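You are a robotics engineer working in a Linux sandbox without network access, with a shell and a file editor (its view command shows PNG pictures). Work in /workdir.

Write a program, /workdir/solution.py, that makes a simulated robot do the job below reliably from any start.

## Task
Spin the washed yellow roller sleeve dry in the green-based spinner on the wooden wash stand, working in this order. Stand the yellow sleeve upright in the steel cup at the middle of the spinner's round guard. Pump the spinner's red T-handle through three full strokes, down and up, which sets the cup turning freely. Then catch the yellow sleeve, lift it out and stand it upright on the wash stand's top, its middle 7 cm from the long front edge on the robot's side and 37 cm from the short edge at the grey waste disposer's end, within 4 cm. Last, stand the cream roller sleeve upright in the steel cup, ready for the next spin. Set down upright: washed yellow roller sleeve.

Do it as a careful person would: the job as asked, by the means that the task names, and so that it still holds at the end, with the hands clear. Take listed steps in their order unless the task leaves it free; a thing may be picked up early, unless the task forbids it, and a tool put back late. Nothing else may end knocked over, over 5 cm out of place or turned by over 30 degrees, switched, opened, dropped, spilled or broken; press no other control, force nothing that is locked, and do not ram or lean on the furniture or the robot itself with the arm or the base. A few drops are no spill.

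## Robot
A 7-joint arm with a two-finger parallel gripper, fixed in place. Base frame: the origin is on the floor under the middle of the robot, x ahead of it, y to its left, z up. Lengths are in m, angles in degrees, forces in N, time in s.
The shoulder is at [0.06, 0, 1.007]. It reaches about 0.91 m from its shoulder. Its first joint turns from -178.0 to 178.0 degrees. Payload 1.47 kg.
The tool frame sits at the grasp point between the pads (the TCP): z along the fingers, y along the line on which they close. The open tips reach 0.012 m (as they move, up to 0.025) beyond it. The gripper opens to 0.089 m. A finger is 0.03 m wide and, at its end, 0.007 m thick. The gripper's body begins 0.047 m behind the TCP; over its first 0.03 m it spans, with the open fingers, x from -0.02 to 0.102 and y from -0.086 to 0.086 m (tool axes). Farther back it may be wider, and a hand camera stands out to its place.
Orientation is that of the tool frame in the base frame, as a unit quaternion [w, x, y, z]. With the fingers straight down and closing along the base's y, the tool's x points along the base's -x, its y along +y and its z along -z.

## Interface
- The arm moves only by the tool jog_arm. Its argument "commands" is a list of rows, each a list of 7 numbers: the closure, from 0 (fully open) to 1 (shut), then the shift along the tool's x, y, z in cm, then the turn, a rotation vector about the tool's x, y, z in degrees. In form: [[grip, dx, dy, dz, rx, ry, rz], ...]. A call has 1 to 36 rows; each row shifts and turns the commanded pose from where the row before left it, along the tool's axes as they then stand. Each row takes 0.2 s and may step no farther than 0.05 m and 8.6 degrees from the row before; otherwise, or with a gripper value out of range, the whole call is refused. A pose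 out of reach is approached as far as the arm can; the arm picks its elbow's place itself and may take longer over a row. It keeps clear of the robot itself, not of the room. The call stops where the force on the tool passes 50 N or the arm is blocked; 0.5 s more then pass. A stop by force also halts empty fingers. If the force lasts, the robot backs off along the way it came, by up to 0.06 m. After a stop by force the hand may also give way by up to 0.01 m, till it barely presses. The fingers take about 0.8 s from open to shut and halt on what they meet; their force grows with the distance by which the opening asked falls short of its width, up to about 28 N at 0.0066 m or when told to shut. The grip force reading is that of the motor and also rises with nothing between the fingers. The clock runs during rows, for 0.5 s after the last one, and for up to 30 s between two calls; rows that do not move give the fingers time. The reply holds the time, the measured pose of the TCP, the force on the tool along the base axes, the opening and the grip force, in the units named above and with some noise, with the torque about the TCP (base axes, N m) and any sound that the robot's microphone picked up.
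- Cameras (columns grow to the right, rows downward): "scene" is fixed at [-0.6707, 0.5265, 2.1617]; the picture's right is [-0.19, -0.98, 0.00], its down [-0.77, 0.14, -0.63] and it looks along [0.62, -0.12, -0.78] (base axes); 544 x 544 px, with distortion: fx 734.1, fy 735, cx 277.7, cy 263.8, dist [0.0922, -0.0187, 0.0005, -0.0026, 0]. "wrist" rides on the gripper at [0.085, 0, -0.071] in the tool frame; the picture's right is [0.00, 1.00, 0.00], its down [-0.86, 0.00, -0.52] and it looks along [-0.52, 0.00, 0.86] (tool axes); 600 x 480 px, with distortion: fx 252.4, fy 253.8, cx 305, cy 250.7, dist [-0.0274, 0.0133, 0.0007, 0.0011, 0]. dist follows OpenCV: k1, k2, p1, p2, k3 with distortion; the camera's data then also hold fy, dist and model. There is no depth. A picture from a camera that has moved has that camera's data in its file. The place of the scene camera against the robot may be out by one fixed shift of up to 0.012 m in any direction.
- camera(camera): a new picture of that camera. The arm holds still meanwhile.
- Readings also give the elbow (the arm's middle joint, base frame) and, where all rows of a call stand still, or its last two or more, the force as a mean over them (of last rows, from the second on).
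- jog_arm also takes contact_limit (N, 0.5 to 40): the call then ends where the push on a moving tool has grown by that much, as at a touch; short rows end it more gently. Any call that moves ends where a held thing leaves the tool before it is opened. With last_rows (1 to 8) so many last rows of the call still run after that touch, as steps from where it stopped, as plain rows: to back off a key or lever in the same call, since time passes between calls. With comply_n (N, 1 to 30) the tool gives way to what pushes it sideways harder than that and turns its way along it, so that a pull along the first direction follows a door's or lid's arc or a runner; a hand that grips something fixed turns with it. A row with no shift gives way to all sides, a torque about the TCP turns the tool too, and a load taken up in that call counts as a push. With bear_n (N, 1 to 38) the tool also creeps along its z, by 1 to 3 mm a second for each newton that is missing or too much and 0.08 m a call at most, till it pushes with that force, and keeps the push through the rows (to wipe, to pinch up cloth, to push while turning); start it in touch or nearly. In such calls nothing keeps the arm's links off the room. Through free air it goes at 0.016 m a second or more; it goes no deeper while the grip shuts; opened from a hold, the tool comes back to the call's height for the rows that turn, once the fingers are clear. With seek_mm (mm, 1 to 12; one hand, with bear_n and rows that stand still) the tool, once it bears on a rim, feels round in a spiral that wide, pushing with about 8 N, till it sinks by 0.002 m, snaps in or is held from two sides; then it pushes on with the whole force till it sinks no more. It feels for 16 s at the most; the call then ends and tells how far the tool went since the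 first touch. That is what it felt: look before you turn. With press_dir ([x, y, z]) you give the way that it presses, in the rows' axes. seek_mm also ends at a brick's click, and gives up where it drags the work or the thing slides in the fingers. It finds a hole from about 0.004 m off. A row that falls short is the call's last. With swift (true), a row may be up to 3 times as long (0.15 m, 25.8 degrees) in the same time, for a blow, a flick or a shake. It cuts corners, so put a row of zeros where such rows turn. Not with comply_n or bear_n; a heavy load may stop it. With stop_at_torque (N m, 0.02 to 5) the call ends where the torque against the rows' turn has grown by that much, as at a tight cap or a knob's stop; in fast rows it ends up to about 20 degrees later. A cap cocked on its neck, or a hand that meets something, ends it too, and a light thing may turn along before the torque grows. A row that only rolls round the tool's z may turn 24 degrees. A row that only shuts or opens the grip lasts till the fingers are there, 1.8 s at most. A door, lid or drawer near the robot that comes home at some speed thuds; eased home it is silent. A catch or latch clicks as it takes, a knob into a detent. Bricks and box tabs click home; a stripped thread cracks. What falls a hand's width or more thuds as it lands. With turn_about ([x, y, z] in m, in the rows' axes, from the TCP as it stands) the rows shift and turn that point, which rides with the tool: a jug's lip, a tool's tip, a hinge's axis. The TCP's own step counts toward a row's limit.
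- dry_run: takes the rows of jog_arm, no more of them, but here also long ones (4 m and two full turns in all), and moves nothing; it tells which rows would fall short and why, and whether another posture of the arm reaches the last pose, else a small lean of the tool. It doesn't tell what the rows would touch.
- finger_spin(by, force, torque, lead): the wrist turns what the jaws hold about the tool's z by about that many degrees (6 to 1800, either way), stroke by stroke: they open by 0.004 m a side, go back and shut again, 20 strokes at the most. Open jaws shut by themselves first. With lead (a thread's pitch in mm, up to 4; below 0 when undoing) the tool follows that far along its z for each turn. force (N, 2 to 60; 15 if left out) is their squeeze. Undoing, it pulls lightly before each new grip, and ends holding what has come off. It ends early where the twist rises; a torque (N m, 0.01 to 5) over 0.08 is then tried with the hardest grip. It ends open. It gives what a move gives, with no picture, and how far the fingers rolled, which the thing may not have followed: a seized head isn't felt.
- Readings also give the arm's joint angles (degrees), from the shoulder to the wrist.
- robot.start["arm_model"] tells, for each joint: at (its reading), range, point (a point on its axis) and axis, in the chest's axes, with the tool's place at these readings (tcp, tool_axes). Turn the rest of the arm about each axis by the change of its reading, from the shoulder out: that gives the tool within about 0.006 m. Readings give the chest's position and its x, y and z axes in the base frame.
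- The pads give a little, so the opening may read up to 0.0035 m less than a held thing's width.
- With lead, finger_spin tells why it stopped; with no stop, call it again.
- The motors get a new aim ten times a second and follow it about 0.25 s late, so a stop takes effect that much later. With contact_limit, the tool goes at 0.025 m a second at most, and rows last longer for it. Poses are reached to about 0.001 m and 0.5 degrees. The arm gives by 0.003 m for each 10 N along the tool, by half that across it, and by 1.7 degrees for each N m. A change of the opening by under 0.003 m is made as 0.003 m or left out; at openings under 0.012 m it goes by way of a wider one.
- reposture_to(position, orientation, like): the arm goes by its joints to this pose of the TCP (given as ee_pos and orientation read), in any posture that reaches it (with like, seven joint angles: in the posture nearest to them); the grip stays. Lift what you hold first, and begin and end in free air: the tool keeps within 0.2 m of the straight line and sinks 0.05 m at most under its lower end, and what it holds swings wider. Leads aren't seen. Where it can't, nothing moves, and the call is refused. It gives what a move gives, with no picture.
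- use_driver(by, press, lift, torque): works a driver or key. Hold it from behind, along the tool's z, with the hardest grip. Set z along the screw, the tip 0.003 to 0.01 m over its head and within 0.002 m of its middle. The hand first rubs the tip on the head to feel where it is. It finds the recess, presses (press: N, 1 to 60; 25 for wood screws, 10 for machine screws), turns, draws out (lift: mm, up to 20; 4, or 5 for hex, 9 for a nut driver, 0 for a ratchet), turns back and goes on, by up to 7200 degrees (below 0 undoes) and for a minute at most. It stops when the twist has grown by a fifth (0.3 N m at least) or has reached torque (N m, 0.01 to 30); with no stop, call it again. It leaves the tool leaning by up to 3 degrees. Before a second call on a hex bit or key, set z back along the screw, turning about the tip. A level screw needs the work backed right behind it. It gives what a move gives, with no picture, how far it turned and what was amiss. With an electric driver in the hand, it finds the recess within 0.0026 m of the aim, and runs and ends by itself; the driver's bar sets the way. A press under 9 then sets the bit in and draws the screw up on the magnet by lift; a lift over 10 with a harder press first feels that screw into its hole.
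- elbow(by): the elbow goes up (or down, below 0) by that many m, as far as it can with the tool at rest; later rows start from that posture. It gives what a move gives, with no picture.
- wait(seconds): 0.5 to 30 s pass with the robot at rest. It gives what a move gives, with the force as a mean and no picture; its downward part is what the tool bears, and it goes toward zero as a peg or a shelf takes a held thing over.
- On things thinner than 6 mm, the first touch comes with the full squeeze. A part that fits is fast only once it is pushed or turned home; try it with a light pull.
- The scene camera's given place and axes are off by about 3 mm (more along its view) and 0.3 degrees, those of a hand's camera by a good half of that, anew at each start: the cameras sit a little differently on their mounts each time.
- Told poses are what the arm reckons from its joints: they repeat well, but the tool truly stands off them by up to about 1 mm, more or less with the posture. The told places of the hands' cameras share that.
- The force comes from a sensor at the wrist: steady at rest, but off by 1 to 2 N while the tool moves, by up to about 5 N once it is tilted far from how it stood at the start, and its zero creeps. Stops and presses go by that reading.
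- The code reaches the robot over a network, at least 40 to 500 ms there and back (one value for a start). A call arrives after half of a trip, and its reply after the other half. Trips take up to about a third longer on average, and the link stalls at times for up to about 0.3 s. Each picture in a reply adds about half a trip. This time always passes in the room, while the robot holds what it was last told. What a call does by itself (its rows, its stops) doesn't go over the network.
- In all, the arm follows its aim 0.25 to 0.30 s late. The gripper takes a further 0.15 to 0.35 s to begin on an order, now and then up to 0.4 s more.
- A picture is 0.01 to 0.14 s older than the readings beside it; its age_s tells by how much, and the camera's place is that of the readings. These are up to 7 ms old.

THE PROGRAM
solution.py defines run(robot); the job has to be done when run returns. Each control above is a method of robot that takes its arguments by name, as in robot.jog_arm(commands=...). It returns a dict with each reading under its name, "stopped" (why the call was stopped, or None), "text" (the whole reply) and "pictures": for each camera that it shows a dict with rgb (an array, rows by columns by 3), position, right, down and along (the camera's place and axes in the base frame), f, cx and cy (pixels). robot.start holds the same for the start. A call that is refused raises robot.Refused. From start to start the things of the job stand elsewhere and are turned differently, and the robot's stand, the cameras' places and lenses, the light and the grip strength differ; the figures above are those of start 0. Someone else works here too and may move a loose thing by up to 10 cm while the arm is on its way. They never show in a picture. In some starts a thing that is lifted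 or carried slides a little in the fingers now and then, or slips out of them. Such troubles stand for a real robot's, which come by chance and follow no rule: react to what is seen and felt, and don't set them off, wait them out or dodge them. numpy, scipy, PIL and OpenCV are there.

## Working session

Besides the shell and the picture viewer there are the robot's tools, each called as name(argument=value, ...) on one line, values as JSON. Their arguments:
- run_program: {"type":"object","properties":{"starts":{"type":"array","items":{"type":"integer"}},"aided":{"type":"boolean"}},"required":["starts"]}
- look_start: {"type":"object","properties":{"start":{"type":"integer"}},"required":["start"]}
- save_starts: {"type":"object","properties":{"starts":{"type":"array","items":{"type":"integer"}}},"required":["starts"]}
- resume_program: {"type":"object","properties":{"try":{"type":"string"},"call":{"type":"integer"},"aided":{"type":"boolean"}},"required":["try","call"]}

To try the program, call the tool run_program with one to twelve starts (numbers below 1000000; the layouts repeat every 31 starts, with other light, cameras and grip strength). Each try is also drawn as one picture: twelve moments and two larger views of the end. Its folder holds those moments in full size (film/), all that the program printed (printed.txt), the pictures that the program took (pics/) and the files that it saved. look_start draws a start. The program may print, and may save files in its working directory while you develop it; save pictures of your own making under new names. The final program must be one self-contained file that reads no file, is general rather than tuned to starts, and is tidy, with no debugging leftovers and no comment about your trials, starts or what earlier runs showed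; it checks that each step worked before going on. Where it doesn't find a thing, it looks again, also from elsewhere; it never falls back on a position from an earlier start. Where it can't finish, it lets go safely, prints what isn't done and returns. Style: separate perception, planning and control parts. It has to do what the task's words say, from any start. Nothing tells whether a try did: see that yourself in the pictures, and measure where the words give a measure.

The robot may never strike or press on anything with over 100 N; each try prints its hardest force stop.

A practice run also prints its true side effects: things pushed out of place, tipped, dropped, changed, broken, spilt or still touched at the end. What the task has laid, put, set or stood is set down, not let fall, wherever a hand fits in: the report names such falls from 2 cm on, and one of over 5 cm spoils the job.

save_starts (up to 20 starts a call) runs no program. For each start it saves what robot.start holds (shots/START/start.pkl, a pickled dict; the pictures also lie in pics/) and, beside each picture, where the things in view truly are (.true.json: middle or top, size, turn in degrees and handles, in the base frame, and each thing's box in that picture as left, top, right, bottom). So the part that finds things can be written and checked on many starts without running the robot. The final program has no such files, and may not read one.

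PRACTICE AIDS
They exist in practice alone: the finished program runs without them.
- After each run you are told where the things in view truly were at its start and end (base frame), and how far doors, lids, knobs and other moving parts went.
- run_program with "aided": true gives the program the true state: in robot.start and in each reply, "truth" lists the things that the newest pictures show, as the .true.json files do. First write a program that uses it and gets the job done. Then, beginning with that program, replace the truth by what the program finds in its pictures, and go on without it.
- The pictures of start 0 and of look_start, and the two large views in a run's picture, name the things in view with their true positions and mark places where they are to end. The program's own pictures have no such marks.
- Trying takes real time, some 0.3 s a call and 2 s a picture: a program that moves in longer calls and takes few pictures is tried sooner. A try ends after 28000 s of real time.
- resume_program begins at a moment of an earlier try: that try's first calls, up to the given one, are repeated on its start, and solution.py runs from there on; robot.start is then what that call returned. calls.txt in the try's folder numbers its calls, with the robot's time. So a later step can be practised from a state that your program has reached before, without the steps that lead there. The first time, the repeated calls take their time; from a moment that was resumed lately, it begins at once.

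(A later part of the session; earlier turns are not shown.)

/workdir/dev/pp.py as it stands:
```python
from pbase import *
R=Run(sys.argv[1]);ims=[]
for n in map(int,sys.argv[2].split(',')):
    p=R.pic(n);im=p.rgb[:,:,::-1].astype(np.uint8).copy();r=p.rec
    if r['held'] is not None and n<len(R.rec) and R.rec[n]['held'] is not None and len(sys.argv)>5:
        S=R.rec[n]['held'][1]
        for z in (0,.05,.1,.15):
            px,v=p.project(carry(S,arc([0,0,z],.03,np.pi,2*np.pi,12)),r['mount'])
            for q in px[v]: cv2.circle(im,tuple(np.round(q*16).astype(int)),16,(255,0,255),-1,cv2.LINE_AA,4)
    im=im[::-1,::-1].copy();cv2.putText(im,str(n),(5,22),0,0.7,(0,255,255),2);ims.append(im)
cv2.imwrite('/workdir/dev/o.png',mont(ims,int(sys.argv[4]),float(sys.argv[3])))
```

View /workdir/runs/029_start156/film.png

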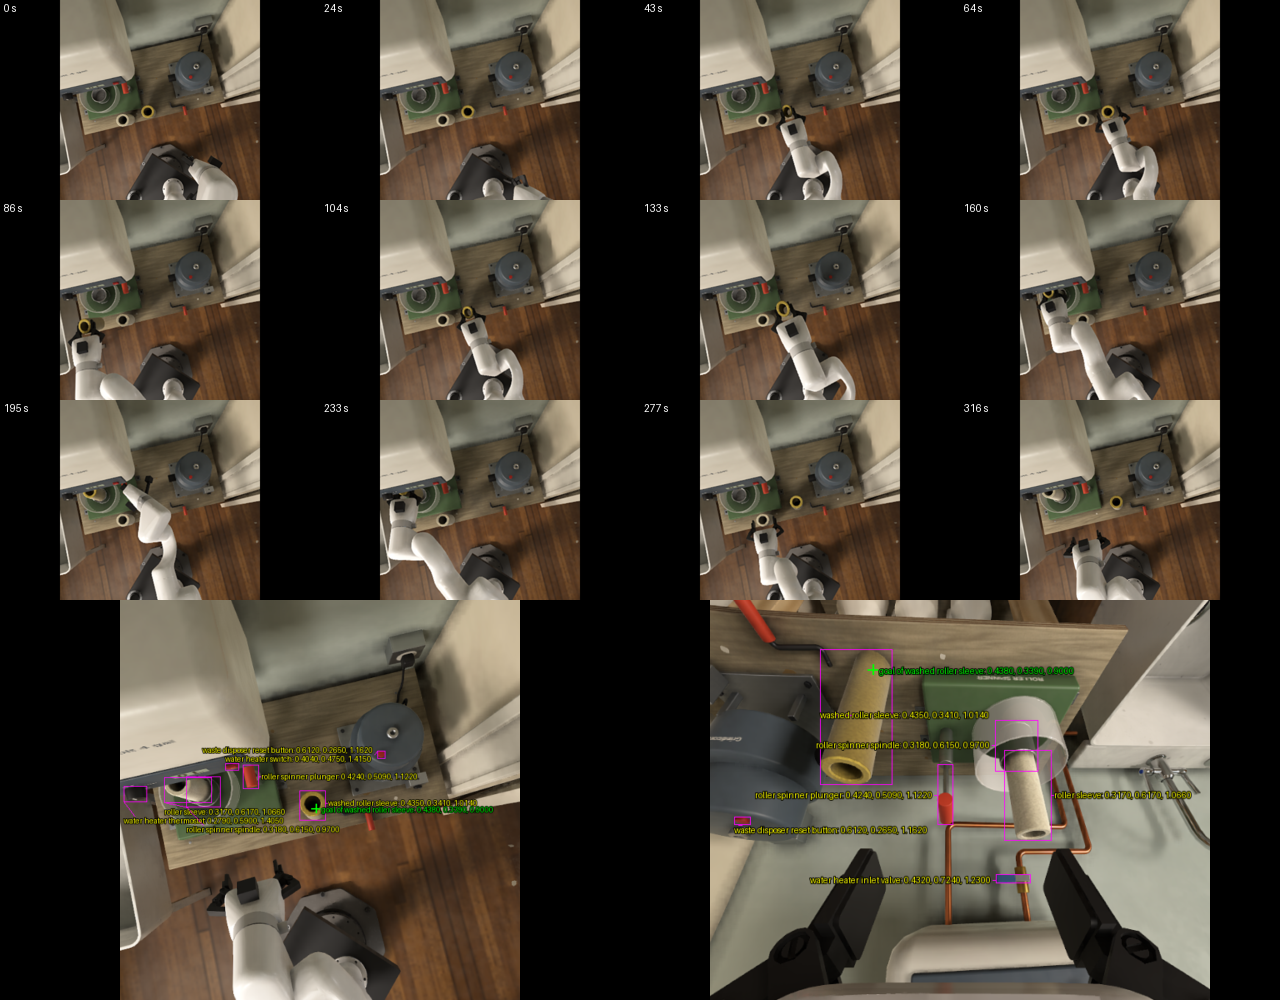

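```bash
cd /workdir; export OMP_NUM_THREADS=1 OPENBLAS_NUM_THREADS=1; grep -B24 -A3 '! transfer' runs/029_start152/log.txt | cut -c1-170; grep -E 'jog|stroke' runs/029_start160/log.txt | cut -c1-130; grep -E '= plan' runs/029_start162/log.txt runs/029_start157/log.txt | cut -c1-150
```

```text
 114.2 c61      = search_sleeve cream pic23 True [0.9529] [-0.1004 -0.1732  0.9   ] (0.0s)
 114.2 c61  > put yellow [ 0.03 -0.13  0.9 ]
 114.2 c61    = plan [1, 0.9821, 12.9994] vias [1, 0] (0.6s)
 114.2 c61    > transfer yellow [P[-0.0296 -0.207   1.4197]]
 124.2 c63      > grip yellow P[-0.2386 -0.1002  1.2223]
 124.2 c64            fit_sleeve yellow pic24 shift [-0.0004  0.0039] share 0.97
 124.2 c64        = sight_sleeve yellow [-0.2487 -0.0158  0.952 ] base [0.7142 0.1096 0.952 ] (0.0s)
 127.2 c66            fit_sleeve yellow pic25 shift [ 0.0001 -0.0037] share 0.95
 127.2 c66        = sight_sleeve yellow [-0.2486 -0.0196  0.952 ] base [0.7105 0.1096 0.952 ] (0.0s)
 133.6 c69        = set_gap 0.039 gap 0.0403 force 11.1 (0.0s)
 133.6 c69        = feels_something True gap 0.0403 force 11.1 (0.0s)
 137.1 c76        = follow pic31 ncc 0.81 slide -21.0 tilt 0.8 dfoot 1.9 gap 0.0381 sq 15.2 (0.8s)
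 139.9 c78        = follow pic32 ncc 0.63 slide -21.0 tilt 0.8 dfoot 1.9 gap 0.0399 sq 3.4 (0.8s)
 139.9 c83        = follow pic37 ncc 0.66 slide -45.1 tilt 1.9 dfoot 3.5 gap 0.0399 sq 3.4 (0.8s)
 145.4 c85        = follow pic38 ncc 0.63 slide -45.1 tilt 1.9 dfoot 3.5 gap 0.0399 sq 2.8 (0.9s)
 145.4 c90        = follow pic43 ncc 0.65 slide -44.9 tilt 2.4 dfoot 5.1 gap 0.0399 sq 2.8 (0.9s)
 145.4 c90      = bring aim [-0.2486 -0.0196  0.982 ] foot [-0.2476 -0.0188  0.9822] lean 0.4 heater 21 (4.6s)
 145.4 c90      > put_back [] P[-0.2486 -0.0196  0.952 ]
 145.4 c90        > set_down P[-0.2486 -0.0196  0.952 ]
 145.4 c90          > lower 0.9520
 145.4 c91              jog 12 stop: row 9: touch F [-1.2  0.   0.7] z 1.1955 []
 151.7 c91          = lower True foot [-0.247  -0.0186  0.9555] (0.0s)
 151.7 c91        > release P[-0.2386 -0.1002  1.2223]
 154.0 c92          = set_gap 0.089 gap 0.0889 force 0.1 (0.0s)
 156.5 c93    ! transfer Setback('the sleeve slid too far to be carried')
 156.5 c93    > look_over
 156.5 c93      > view arr(7, 3) [0.3500, 0.6000]
 156.5 c93        = plan [1, 1.0000, 1.8544] vias [0] (0.3s)
  45.0 c33            jog 8 stop:  F [ 0.  -0.6  0.2] z 1.2097 []
  47.2 c34            jog 18 stop: row 16: the held thing left the tool F [ 0.  -0.7  0.9] z 1.1495 []
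  68.1 c41    > stroke 1.1629 0.0800
  68.1 c42        jog 9 stop:  F [-1.1 -5.2 25.2] z 1.1058 []
  70.5 c43        jog 6 stop:  F [-2.7 -8.5 31.1] z 1.085 ['heard: thud']
  72.5 c44        jog 2 stop:  F [-3.  -9.7 34.2] z 1.0833 []
  73.5 c45        jog 2 stop:  F [ -4.8 -13.8  40.2] z 1.0832 []
  76.4 c47    = stroke [0.1099, 0.0797] (0.1s)
  77.7 c48    > stroke 1.1629 0.1099
  77.7 c49        jog 11 stop:  F [ -5.5 -13.7  36.7] z 1.083 ['heard: thud']
  82.4 c51    = stroke [0.1109, 0.0797] (0.0s)
  83.6 c52    > stroke 1.1629 0.1109
  83.6 c53        jog 11 stop:  F [ -3.9 -10.4  37. ] z 1.0827 ['heard: thud']
  88.3 c55    = stroke [0.1119, 0.0797] (0.0s)
 135.0 c87            jog 10 stop: row 8: touch F [ 0.2 -0.9  0.7] z 1.1014 []
 177.6 c116           jog 8 stop:  F [ 0.  -0.7  0.2] z 1.2104 []
 179.8 c117           jog 19 stop: row 17: touch F [-0.1 -0.9  1.2] z 1.1486 []
runs/029_start162/log.txt:   0.0 c0       = plan [1, 1.0000, 1.3968] vias [0] (0.3s)
runs/029_start162/log.txt:   4.2 c2       = plan [1, 1.0000, 1.9736] vias [0] (0.4s)
runs/029_start162/log.txt:   9.9 c4       = plan [1, 1.0000, 0.3475] vias [0] (0.3s)
runs/029_start162/log.txt:  12.8 c6       = plan [1, 1.0000, 0.4698] vias [0] (0.3s)
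runs/029_start162/log.txt:  15.9 c8     = plan [17, 0.5978, 14.7126] vias [2, 0] (6.8s)
runs/029_start162/log.txt:  83.6 c40        = plan [1, 1.0000, 3.7819] vias [1] (0.3s)
runs/029_start162/log.txt:  92.0 c43    = plan [1, 0.9488, 3.8777] vias [0] (0.5s)
runs/029_start162/log.txt: 127.6 c61        = plan [1, 1.0000, 0.9870] vias [0] (0.4s)
runs/029_start162/log.txt: 131.0 c63    = plan [1, 0.8428, 12.4816] vias [1, 0] (0.6s)
runs/029_start162/log.txt: 184.7 c92        = plan [1, 1.0000, 2.2304] vias [0] (0.4s)
runs/029_start162/log.txt: 190.0 c94    = plan [1, 0.9753, 7.5450] vias [0, 0] (0.9s)
runs/029_start162/log.txt: 240.5 c122       = plan [1, 1.0000, 1.7544] vias [0] (0.3s)
runs/029_start157/log.txt:   0.0 c0       = plan [1, 1.0000, 0.7860] vias [0] (0.3s)
runs/029_start157/log.txt:   3.6 c2       = plan [7, 0.9376, 7.5637] vias [3] (1.0s)
runs/029_start157/log.txt:  15.3 c7       = plan [1, 1.0000, 0.6370] vias [0] (0.3s)
runs/029_start157/log.txt:  17.8 c9       = plan [1, 1.0000, 0.4419] vias [0] (0.3s)
runs/029_start157/log.txt:  20.5 c11    = plan [14, 0.8653, 22.7640] vias [6, 0] (5.2s)
runs/029_start157/log.txt:  86.0 c47        = plan [2, 1.0000, 7.3658] vias [2] (0.4s)
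runs/029_start157/log.txt:  97.1 c51    = plan [1, 0.9686, 4.5093] vias [0] (0.5s)
runs/029_start157/log.txt: 128.7 c70        = plan [1, 1.0000, 1.4280] vias [0] (0.3s)
runs/029_start157/log.txt: 132.1 c72    = plan [1, 0.8461, 9.0077] vias [0, 0] (0.8s)
runs/029_start157/log.txt: 173.2 c108       = plan [1, 1.0000, 2.3361] vias [0] (0.4s)
runs/029_start157/log.txt: 178.3 c110   = plan [12, 0.7125, 18.7128] vias [3, 0] (4.2s)
runs/029_start157/log.txt: 236.7 c144       = plan [8, 0.9083, 13.3376] vias [4] (1.0s)
```

```bash
cd /workdir/dev; export OMP_NUM_THREADS=1 OPENBLAS_NUM_THREADS=1; python pp.py 029_start152 25,30,31,37,43,44 0.8 3 d; sed -n '66,70p' ../runs/029_start152/calls.txt
```

```text
66 127.4 s camera
67 128.7 s jog_arm
68 131.3 s jog_arm
69 133.6 s jog_arm
70 133.8 s camera
```

View /workdir/dev/o.png

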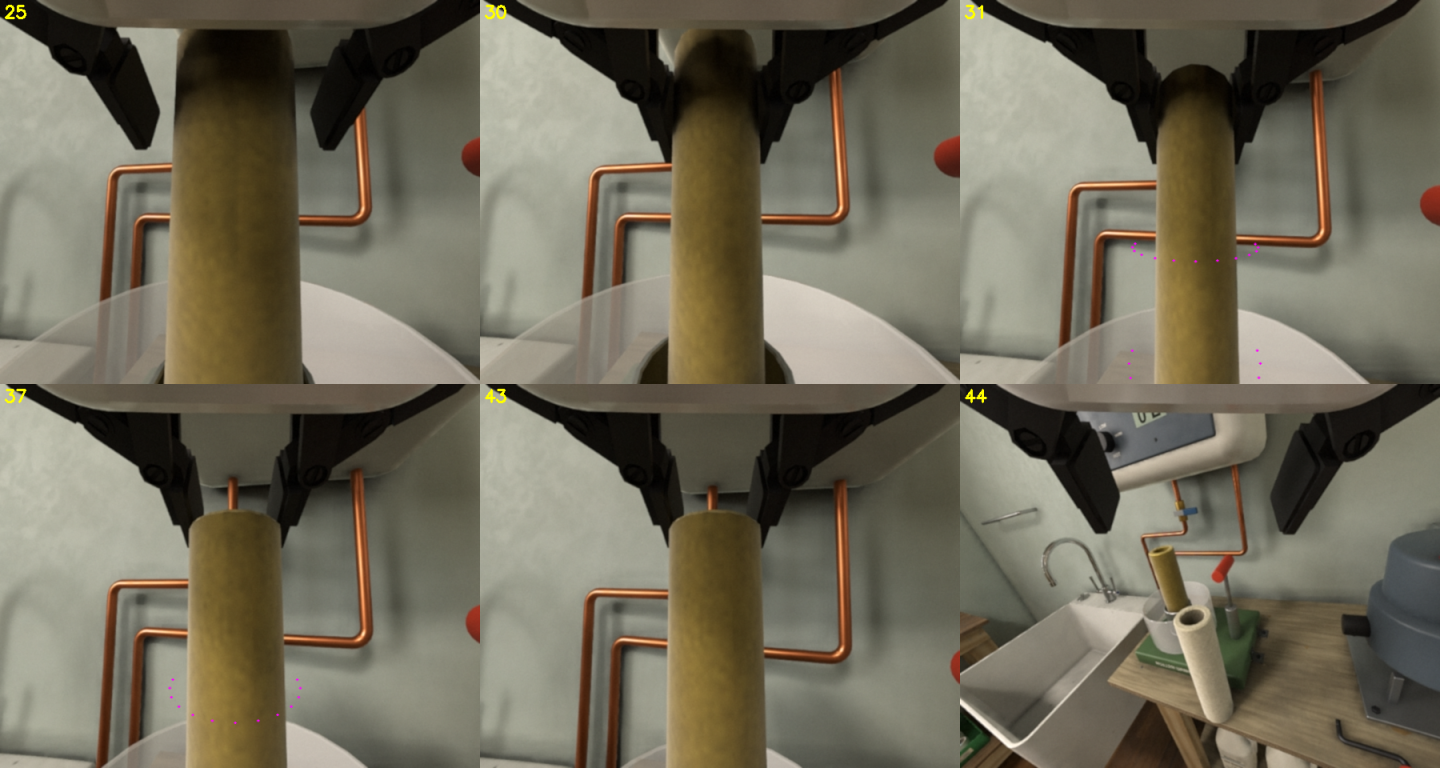

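```bash
cd /workdir; wc -l dev/src/*
```

```text
  107 dev/src/a_head.py
   94 dev/src/b1_picture.py
   76 dev/src/b2_fit.py
  232 dev/src/b3_models.py
  482 dev/src/c_plan.py
   80 dev/src/d_control.py
  372 dev/src/e_job.py
 1443 total
```

```bash
cd /workdir; cat dev/src/e_job.py
```

```text
# ======================================================================================
# The job
# ======================================================================================

class Job:
    """Carries out the steps, looking before and after each one."""
    ATTEMPTS, TOUCH, SHOTS = 7, 2.0, 5
    AZIMUTHS = (-50, 50), (10, 55), (-55, -10), (-20, 20)

    def __init__(self, robot):
        self.hand, self.arm = Hand(robot), Arm(robot.start)
        self.random = np.random.default_rng(0)
        self.scene_picture, first = (Picture(robot.start["pictures"][camera], self.hand.pose)
                                     for camera in ("scene", "wrist"))
        self.scene, self.views = Scene(first), [first]
        self.held = None
        self.strokes = 0

    # ---- Moving ----------------------------------------------------------------------

    @property
    def tool(self):
        return np.linalg.inv(self.scene.stand) @ self.hand.pose

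    @property
    def planner(self):
        return Planner(self.arm, self.scene.stand, self.random)

    def plan(self, *stages):
        return self.planner.plan(self.hand.joints, self.tool, stages)

    def sleeve_solids(self, but=None):
        return [sleeve_solid(foot) for name, foot in self.scene.feet.items() if name != but]

    def go(self, *goals, pace=1.0):
        for goal in goals:
            stopped = self.hand.move(self.scene.stand @ goal, pace)
            if stopped or np.linalg.norm((self.tool - goal)[:3, 3]) > 0.01:
                raise Setback(f"the arm was held up: {stopped or 'it fell short'}")

    # ---- Looking ---------------------------------------------------------------------

    def face(self, bearing):
        """Rolls the hand where it is, so that its camera looks as nearly as it can along a bearing."""
        rolls = np.radians(np.arange(-260, 261, 10))
        routes = self.tool @ pose(turn(vectors(0, 0, np.outer(rolls, [0, 0.5, 1]))), np.zeros(3))
        stage = Stage(routes, None, FURNITURE + [UNSEEN])
        joints, grades = np.tile(self.hand.joints, (len(rolls), 1)), 0.6
        for leg in range(2):
            joints, got = self.planner.travel(joints, routes[:, leg], routes[:, leg + 1], stage)
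            grades = np.minimum(grades, got)
        facing = -routes[:, 2, :2, 0] @ [np.cos(bearing), np.sin(bearing)]
        self.go(*routes[np.argmax(2 * grades + 0.3 * facing - 0.02 * abs(rolls)), 1:])

    def view(self, targets, reach, elevation, azimuth, doubt=0.0):
        """Takes a picture that shows the targets, with room for doubt about where the furniture is.

        While a sleeve is missing, the arm keeps above wherever it may stand.
        """
        solids = FURNITURE + PLUNGER + self.sleeve_solids()
        stages = []
        if len(self.scene.feet) < len(SLEEVE_RADIUS):
            if tool_room(self.tool[None], self.tool[None], OPEN_HAND, [UNSEEN])[0] < 0.015:
                stages.append(Stage(*rising_routes(self.random, self.tool), solids))
            solids = solids + [UNSEEN]
        solids = self.planner.widened(solids, self.hand.joints, doubt)
        stages.append(Stage(*view_routes(self.random, self.scene.mount, targets, solids, reach, elevation, azimuth),
                            solids))
        for way, route in self.plan(*stages):
            self.go(*way, *route)
        return self.hand.look()

    def guess_stand(self):
        """Places the stand by the colours in all views so far; tells whether they fit well enough to go by."""
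        self.scene.stand, quality = find_stand([self.scene_picture] + self.views, self.random)
        return quality > 0.4

    def find_spinner(self):
        """Finds the stand by its colours and then by its edges, from one side after another if need be."""
        for offset in np.radians([0, 120, -120]):
            if self.guess_stand():
                break
            x, y = CUP - self.tool[:2, 3]
            self.face(np.arctan2(y, x) + offset)
            self.views.append(self.hand.look())
        for azimuth, doubt in zip(self.AZIMUTHS, (0.08, 0.06, 0.04, 0.02)):
            with suppress(Setback):
                self.views.append(self.view(WORK_AREA, (0.42, 0.62), (35, 65), azimuth, doubt))
                if self.guess_stand() and self.scene.fit_stand(self.views[1:]):
                    return
        raise Unfinished("the spinner was not found")

    def see_sleeves(self, picture):
        """The yellow sleeve, whose colour is plain, is looked for first; the cream one is the other."""
        return self.scene.search_sleeve("yellow", picture) and self.scene.search_sleeve("cream", picture)

    def look_over(self):
        """Finds both sleeves, from one side after another if need be."""
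        for azimuth in self.AZIMUTHS:
            with suppress(Setback):
                if self.see_sleeves(self.view(WORK_AREA, (0.35, 0.6), (35, 65), azimuth)):
                    return
        raise Unfinished("no view showed both sleeves standing on the wash stand")

    def measure_spinner(self):
        """Refines the cup's place and the camera's mount from two near views."""
        for azimuth in ((-45, -5), (5, 45)):
            with suppress(Setback):
                self.views.append(self.view(SPINNER, (0.27, 0.38), (45, 70), azimuth))
        if not self.scene.fit_stand(self.views[1:]):
            raise Unfinished("the spinner is not where it was seen")

    def sight_sleeve(self, name, tolerance):
        """Checks from close by that a sleeve is still in its place, and refines that place."""
        foot, share = self.scene.fit_sleeve(name, self.hand.look(), self.scene.feet[name])
        if share < 0.55 or np.linalg.norm(foot - self.scene.feet[name]) > tolerance:
            del self.scene.feet[name]
            raise Setback(f"the {name} sleeve is not where it was seen")
        self.scene.feet[name] = foot
        return foot

    # ---- Handling a sleeve -----------------------------------------------------------

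    def plan_transfer(self, name, target):
        """The way to a sleeve, the route that takes it up, the way on and the route that sets it down."""
        foot, solids = self.scene.feet[name], FURNITURE + PLUNGER + self.sleeve_solids(but=name)
        routes, merits = sleeve_routes(self.random, target, solids, leeway=0.022)
        fetch, deliver = self.plan(Stage(*sleeve_routes(self.random, foot, solids), solids + [sleeve_solid(foot)]),
                                   Stage(routes[:, ::-1], merits, solids, GRIP))
        return (*fetch, *deliver)

    def grip(self, name, before, at):
        """Closes in on a sleeve and grips it; returns the pose in which it stands."""
        axes = (at @ GRIP)[:3, :3]
        standing = pose(axes, self.sight_sleeve(name, 0.012))
        try:
            self.go(standing @ np.linalg.inv(GRIP), pace=0.5)
            standing = pose(axes, self.sight_sleeve(name, 0.008))
            self.go(standing @ np.linalg.inv(GRIP), pace=0.5)
            self.hand.set_gap(GRIP_GAP)
            if not self.hand.feels_something() or self.hand.gap > GRIP_GAP + 0.006:
                raise Setback(f"the fingers missed the {name} sleeve")
        except Setback:
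            self.release(before)
            raise
        self.held = HeldSleeve(self.hand.look(self.SHOTS), self.scene.mount, np.linalg.inv(self.tool) @ standing)
        return standing

    def release(self, *away):
        self.hand.set_gap(OPEN_GAP)
        self.held = None
        self.go(*away, pace=0.5)

    @property
    def foot(self):
        return (self.tool @ self.held.pose)[:3, 3]

    def check_hold(self):
        """Looks how the sleeve sits in the fingers, with several pictures if one is too grainy."""
        seen = self.held.follow(self.hand.look(), 0.65) or self.held.follow(self.hand.look(self.SHOTS), 0.33)
        if not seen and not self.hand.feels_something():
            raise Lost("the sleeve slipped out of the fingers")

    def bring(self, sleeve):
        """Moves the held sleeve to a pose, allowing for how it has slid in the fingers."""
        for _ in range(4):
            stopped = self.hand.move(self.scene.stand @ carrying(self.tool, self.held.pose, sleeve), 0.6)
            self.check_hold()
            if not stopped and np.linalg.norm(self.foot - sleeve[:3, 3]) < 0.005:
                return
        raise Setback(f"the sleeve could not be carried on: {stopped or 'the arm fell short'}")

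    def lower(self, level):
        """Lowers the held sleeve till it is felt to stand; tells whether that is at the level."""
        for _ in range(3):
            drop = self.foot[2] - level
            fast = max(drop - 0.006, 0)
            stopped = self.hand.climb(steps(-fast, 0.005) + steps(fast - drop - 0.008, 0.002), contact_limit=self.TOUCH)
            if not stopped or self.foot[2] < level + 0.006:
                return True
            self.check_hold()
        return self.foot[2] < level + 0.012

    def feel_for_cup(self, seated):
        """Dips the sleeve's foot at the cup's middle, and round that, till it passes the rim.

        The foot's place is less certain along the hand than across it.
        """
        offsets = grid(np.arange(-2, 3), np.arange(-3, 4)) @ [[0.0032, 0.00175], [0, 0.0035]]
        offsets = offsets[np.argsort(np.linalg.norm(offsets * [1.3, 1], axis=1), kind="stable")]
        for offset in np.vstack([offsets[:3], offsets[:13]]):
            aim = seated @ pose(np.eye(3), [*offset, CUP_RIM_Z + 0.007 - CUP_FLOOR_Z])
            self.bring(aim)
            self.hand.move(self.scene.stand @ shifted(self.tool, aim[:3, 3] - self.foot), 0.3)
            if not self.hand.climb(steps(-0.016, 0.002), contact_limit=self.TOUCH):
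                return
            self.hand.climb([aim[2, 3] - self.foot[2], 0])
            self.check_hold()
        raise Setback("the sleeve did not go into the cup")

    def set_down(self, standing):
        """Stands the held sleeve, from above, in the cup or on the top."""
        level = standing[2, 3]
        if in_cup(standing[:3, 3]) and self.foot[2] > CUP_RIM_Z:
            self.feel_for_cup(standing)
            if np.linalg.norm(turn_between(self.tool @ self.held.pose, standing)) > 0.035:
                self.bring(pose(standing[:3, :3], [*self.foot[:2], level + 0.035]))
        elif not in_cup(standing[:3, 3]) and self.foot[2] > level + 0.03:
            self.bring(shifted(standing, [0, 0, 0.02]))
        if not self.lower(level):
            raise Setback("the sleeve met something on its way down")

    def transfer(self, name, way_there, taking, way_on, setting):
        """Carries a sleeve as planned. If that goes wrong, the sleeve goes back the way it came.

        So does one that has slid far in the fingers, unless it is already on its way to the open top.
        """
        self.go(*way_there, taking[0])
        standing = self.grip(name, *taking[:2])
        offset = (standing - taking[1] @ GRIP)[:3, 3]
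        path = [shifted(standing, [0, 0, 0.03]), *shifted(taking[2:] @ GRIP, offset),
                *(via @ GRIP for via in way_on), *setting[:-2] @ GRIP]
        passed, placed = [], setting[-2] @ GRIP
        try:
            for sleeve in path:
                if not passed or not np.allclose(sleeve, passed[-1]):
                    self.bring(sleeve)
                    passed.append(sleeve)
                if self.held.slide < -0.01 and (len(passed) == 1 or in_cup(placed[:3, 3])):
                    raise Setback("the sleeve slid too far to be carried")
            self.set_down(placed)
        except Lost:
            del self.scene.feet[name]
            self.release(*([] if passed else [taking[0]]))
            raise
        except Setback:
            self.put_back(passed[:0:-1], standing, taking[0])
            raise
        self.scene.feet[name] = placed[:3, 3]
        self.release(setting[-1])

    def put_back(self, path, standing, away):
        try:
            for sleeve in path:
                self.bring(sleeve)
            self.set_down(standing)
        except Setback as trouble:
            raise Unfinished(f"a sleeve could not be put back, as {trouble}") from trouble
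        self.release(away)

    def clear_the_way(self, name, target):
        """Stands the other sleeve aside, as far as it can from this one's way."""
        other, = set(SLEEVE_RADIUS) - {name}
        places = vectors(np.arange(-0.36, 0.1, 0.05), -0.165, TOP_Z)
        ends = np.array([self.scene.feet[name], target, AT_GOAL])
        room = np.linalg.norm((places[:, None] - ends)[..., :2], axis=2).min(1)
        for place in places[np.argsort(-room)[:4]]:
            if np.linalg.norm(place - self.scene.feet[other]) > 0.04:
                with suppress(NoWay):
                    return self.transfer(other, *self.plan_transfer(other, place))
        raise NoWay("the arm has no clear way")

    def put(self, name, target):
        """Sees to it that a sleeve stands at a target."""
        blocked = False
        for attempt in range(self.ATTEMPTS + 1):
            foot = self.scene.feet[name]
            if in_cup(foot) == in_cup(target) and np.linalg.norm(foot - target) < 0.03:
                return
            if attempt == self.ATTEMPTS:
                break
            try:
                if blocked and not any(in_cup(foot) for other, foot in self.scene.feet.items() if other != name):
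                    blocked = False
                    self.clear_the_way(name, target)
                else:
                    self.transfer(name, *self.plan_transfer(name, target))
            except Setback as trouble:
                blocked = isinstance(trouble, NoWay)
                print(f"Trying again: {trouble}.")
            self.look_over()
        raise Unfinished(f"the {name} sleeve did not get to its place")

    # ---- Pumping ---------------------------------------------------------------------

    def stroke(self, top, push, bottom):
        """One stroke from just over the handle: a push, and more till it is at the bottom or goes no farther.

        The arm gives way under the load, so a push is longer than the depth that it reaches.
        Returns the push and the depth that the next stroke can go by.
        """
        stopped = self.hand.climb(steps(-HOVER - 0.002, 0.006) + steps(0.022 - push, 0.02) + [-0.01, -0.006, -0.004, 0])
        asked, depth = push, top - self.tool[2, 3]
        while not stopped and depth < bottom - 0.0005 and asked < STROKE + 0.05:
            more, earlier = max(bottom + 0.001 - depth, 0.004), depth
            stopped = self.hand.climb(steps(-more, 0.006) + [0])
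            asked, depth = asked + more, top - self.tool[2, 3]
            if depth < earlier + 0.3 * more:
                break
            push = asked
        self.hand.climb(steps((depth if stopped else asked) + HOVER, 0.025) + [0])
        if depth < STROKE - 0.004:
            raise Setback("the handle did not go all the way down")
        self.strokes += 1
        if not self.scene.handle_is_up(self.hand.look()):
            raise Setback("the handle is not seen back at the top")
        return push + 0.001, min(depth, bottom)

    def find_handle(self):
        """Makes sure that the handle is at the top, from one side after another if need be."""
        for azimuth in self.AZIMUTHS:
            with suppress(Setback):
                if self.scene.handle_is_up(self.view(SPINNER, (0.27, 0.38), (35, 55), azimuth)):
                    return
        raise Unfinished("the handle has not come back up")

    def pump(self):
        """Pushes the handle down with the shut fingertips, and lets its spring follow them up."""
        for _ in range(self.ATTEMPTS):
            try:
                solids = FURNITURE + self.sleeve_solids()
                (way, (before, over, *_)), = self.plan(Stage(*pump_routes(self.random, solids), solids + PLUNGER))
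                self.go(*way, before)
                self.hand.set_gap(0)
                try:
                    push, bottom = STROKE, STROKE + 0.001
                    while self.strokes < 3:
                        self.go(over, pace=0.5)
                        push, bottom = self.stroke(over[2, 3] - HOVER, push, bottom)
                finally:
                    self.go(before, pace=0.5)
                    self.hand.set_gap(OPEN_GAP)
            except Setback as trouble:
                print(f"Looking again: {trouble}.")
                self.find_handle()
            self.look_over()
            if self.strokes == 3:
                return
        raise Unfinished(f"only {self.strokes} full strokes were made")

    # ---- The whole -------------------------------------------------------------------

    def survey(self):
        self.find_spinner()
        self.see_sleeves(self.views[-1])
        self.measure_spinner()
        self.look_over()

    def let_go(self):
        """Lowers a sleeve that is still held till it rests, and opens the hand."""
        if self.held is not None:
            with suppress(Lost):
                self.lower(TOP_Z)
        self.hand.set_gap(OPEN_GAP)


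def run(robot):
    job = Job(robot)
    tasks = [("finding the spinner and the sleeves", job.survey),
             ("standing the yellow sleeve in the cup", lambda: job.put("yellow", IN_CUP)),
             ("pumping three strokes", job.pump),
             ("standing the yellow sleeve on the wash stand", lambda: job.put("yellow", AT_GOAL)),
             ("standing the cream sleeve in the cup", lambda: job.put("cream", IN_CUP)),
             ("checking that the yellow sleeve is still in its place", lambda: job.put("yellow", AT_GOAL))]
    for number, (_, task) in enumerate(tasks):
        try:
            task()
        except (Unfinished, robot.Refused) as trouble:
            job.let_go()
            print(f"Stopped, as {trouble}. Not done: {'; '.join(words for words, _ in tasks[number:])}.")
            return
    print("Done: the yellow sleeve is spun and stands on the wash stand, the cream one stands in the cup.")
```

```bash
cd /workdir; cat dev/src/d_control.py; cat dev/src/a_head.py
```

```text
# ======================================================================================
# Control
# ======================================================================================

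class Hand:
    """Moves the tool and the fingers, and keeps the latest readings. Poses are in the base frame."""

    def __init__(self, robot):
        self.robot, self.readings = robot, robot.start
        self.closure = 0.0
        self.up = self.pose[2, :3]

    @property
    def pose(self):
        w, x, y, z = self.readings["orientation"]
        return pose(Rotation.from_quat([x, y, z, w]).as_matrix(), self.readings["ee_pos"])

    @property
    def joints(self):
        return np.radians(self.readings["joint angles"])

    @property
    def gap(self):
        return self.readings["finger_gap"]

    def jog(self, steps, **options):
        """Runs steps (shift in m and turn in radians, along the tool's axes); tells why it stopped."""
        rows = [[self.closure, *(100 * step[:3]).tolist(), *np.degrees(step[3:]).tolist()] for step in steps]
        for first in range(0, len(rows), 36):
            self.readings = self.robot.jog_arm(commands=rows[first:first + 36], **options)
            if self.readings["stopped"]:
                break
        return self.readings["stopped"]

    def move(self, goal, pace=1.0):
        """Goes straight to a pose through free air, starting and ending softly; tells why it stopped."""
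        start = self.pose
        twist = turn_between(start, goal)
        size = max(np.linalg.norm(goal[:3, 3] - start[:3, 3]) / 0.04, np.linalg.norm(twist) / 0.14) / pace
        count = int(np.ceil(size)) + 2 if size > 0.3 else 1
        speeds = np.minimum(np.minimum(np.arange(count), np.arange(count)[::-1]) * 0.5 + 0.3, 1)
        speeds = speeds if speeds.sum() >= size else np.insert(speeds, count // 2, 1)
        poses = blend(start, goal, np.append(0, np.cumsum(speeds)) / speeds.sum())
        shifts = np.einsum("nji,nj->ni", poses[:-1, :3, :3], np.diff(poses[:, :3, 3], axis=0))
        turns = twist * (speeds / speeds.sum())[:, None]
        stopped = self.jog(np.vstack([np.hstack([shifts, turns]), np.zeros(6)]))
        self.up = self.pose[2, :3]
        return stopped

    def climb(self, heights, **options):
        """Steps the commanded pose straight up or down, however a load bends the arm meanwhile."""
        return self.jog(np.outer(heights, np.append(self.up, np.zeros(3))), **options)

    def set_gap(self, gap):
        """Drives the fingers to an opening and waits till they are there or at rest."""
        self.closure = float(np.clip(1 - gap / OPEN_GAP, 0, 1))
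        for _ in range(4):
            earlier = self.gap
            self.jog(np.zeros((4, 6)))
            if abs(self.gap - gap) < 0.002 or abs(self.gap - earlier) < 0.0005:
                break

    def feels_something(self):
        """Tells whether the fingers press on anything; a low reading is checked by a second one."""
        if self.readings["finger_force"] < 1:
            self.jog(np.zeros((1, 6)))
        return self.readings["finger_force"] >= 1

    def look(self, count=1):
        """A picture of the hand's camera; the mean of several has less grain."""
        shots = [self.robot.camera(camera="wrist")["pictures"]["wrist"] for _ in range(count)]
        return Picture({**shots[-1], "rgb": np.mean([shot["rgb"] for shot in shots], 0)}, self.pose)


def steps(length, size):
    """Equal steps, of a size at most, that add up to a length."""
    count = int(np.ceil(abs(length) / size))
    return [length / max(count, 1)] * count


"""Spin the yellow roller sleeve dry, stand it on the wash stand and load the cream one.

Lengths are in m and poses are 4 x 4 matrices. Unless a name says otherwise they are in
the wash stand's frame: its origin is on the floor under the middle of the top, x points
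to the waste disposer's end, y to the wall and z up.
"""
from contextlib import suppress
from typing import NamedTuple, Optional

import cv2
import numpy as np
from scipy.ndimage import gaussian_filter1d
from scipy.spatial.transform import Rotation

# ======================================================================================
# Measures of the things, and geometry
# ======================================================================================

TOP_Z = 0.9
TOP_HALF = np.array([0.4, 0.2])
GOAL = np.array([TOP_HALF[0] - 0.37, 0.07 - TOP_HALF[1]])

BASE_X, BASE_Y, BASE_Z = (-0.345, -0.065), (-0.125, 0.085), 0.94
CUP = np.array([-0.25, -0.02])
CUP_FLOOR_Z, CUP_RIM_Z = 0.952, 1.022
GUARD_RADIUS, GUARD_WALL, GUARD_Z = 0.0915, 0.004, 1.0385
HANDLE = np.array([-0.1, -0.02, 1.1295])
HANDLE_RADIUS, HANDLE_HALF, STROKE = 0.0125, 0.0403, 0.08
BARREL_RADIUS = 0.013
DISPOSER = np.array([0.24, -0.02])
SLEEVE_RADIUS = {"yellow": 0.03, "cream": 0.0294}
SLEEVE_BORE, SLEEVE_HEIGHT, SLEEVE_BEVEL = 0.0188, 0.228, 0.002
IN_CUP, AT_GOAL = np.append(CUP, CUP_FLOOR_Z), np.append(GOAL, TOP_Z)

OPEN_GAP, FINGER_REACH, FINGER_THICKNESS = 0.089, 0.025, 0.007


class Unfinished(Exception):
    """A step of the job cannot be done."""


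class Setback(Unfinished):
    """An attempt has failed, but another one may work."""


class NoWay(Setback):
    """No clear way for the arm was found."""


class Lost(Setback):
    """The sleeve is no longer in the fingers."""


def in_cup(foot):
    return foot[2] > BASE_Z


def pose(axes, place):
    """Poses from axes (..., 3, 3) and places (..., 3)."""
    shape = np.broadcast_shapes(np.shape(axes)[:-2], np.shape(place)[:-1])
    result = np.zeros(shape + (4, 4))
    result[..., :3, :3], result[..., :3, 3], result[..., 3, 3] = axes, place, 1
    return result


def turn(vector):
    """Rotation matrices from rotation vectors (..., 3)."""
    vector = np.asarray(vector, float)
    return Rotation.from_rotvec(vector.reshape(-1, 3)).as_matrix().reshape(vector.shape + (3,))


def turn_between(a, b):
    """Rotation vectors, in the axes of poses a, that turn a into b."""
    relative = np.swapaxes(a[..., :3, :3], -1, -2) @ b[..., :3, :3]
    return Rotation.from_matrix(relative.reshape(-1, 3, 3)).as_rotvec().reshape(relative.shape[:-1])


def blend(a, b, share):
    """The poses a share of the straight way from a to b."""
    share = np.asarray(share, float)[..., None]
    return pose(a[..., :3, :3] @ turn(turn_between(a, b) * share),
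                a[..., :3, 3] + (b[..., :3, 3] - a[..., :3, 3]) * share)


def shifted(poses, by):
    return pose(poses[..., :3, :3], poses[..., :3, 3] + by)


def carry(frame, points):
    """Points given in a frame, in that frame's parent."""
    return points @ frame[:3, :3].T + frame[:3, 3]


def vectors(x, y, z):
    return np.stack(np.broadcast_arrays(x, y, z), -1).astype(float)


def arc(middle, radius, first=0.0, last=2 * np.pi, pieces=24):
    """Points (..., pieces + 1, 3) on level circles about middles (..., 3)."""
    angles = np.linspace(first, last, pieces + 1, axis=-1)
    return np.asarray(middle)[..., None, :] + vectors(radius * np.cos(angles), radius * np.sin(angles), 0)


def floor_frame(x, y, yaw):
    return pose(turn([0, 0, yaw]), [x, y, 0])
```

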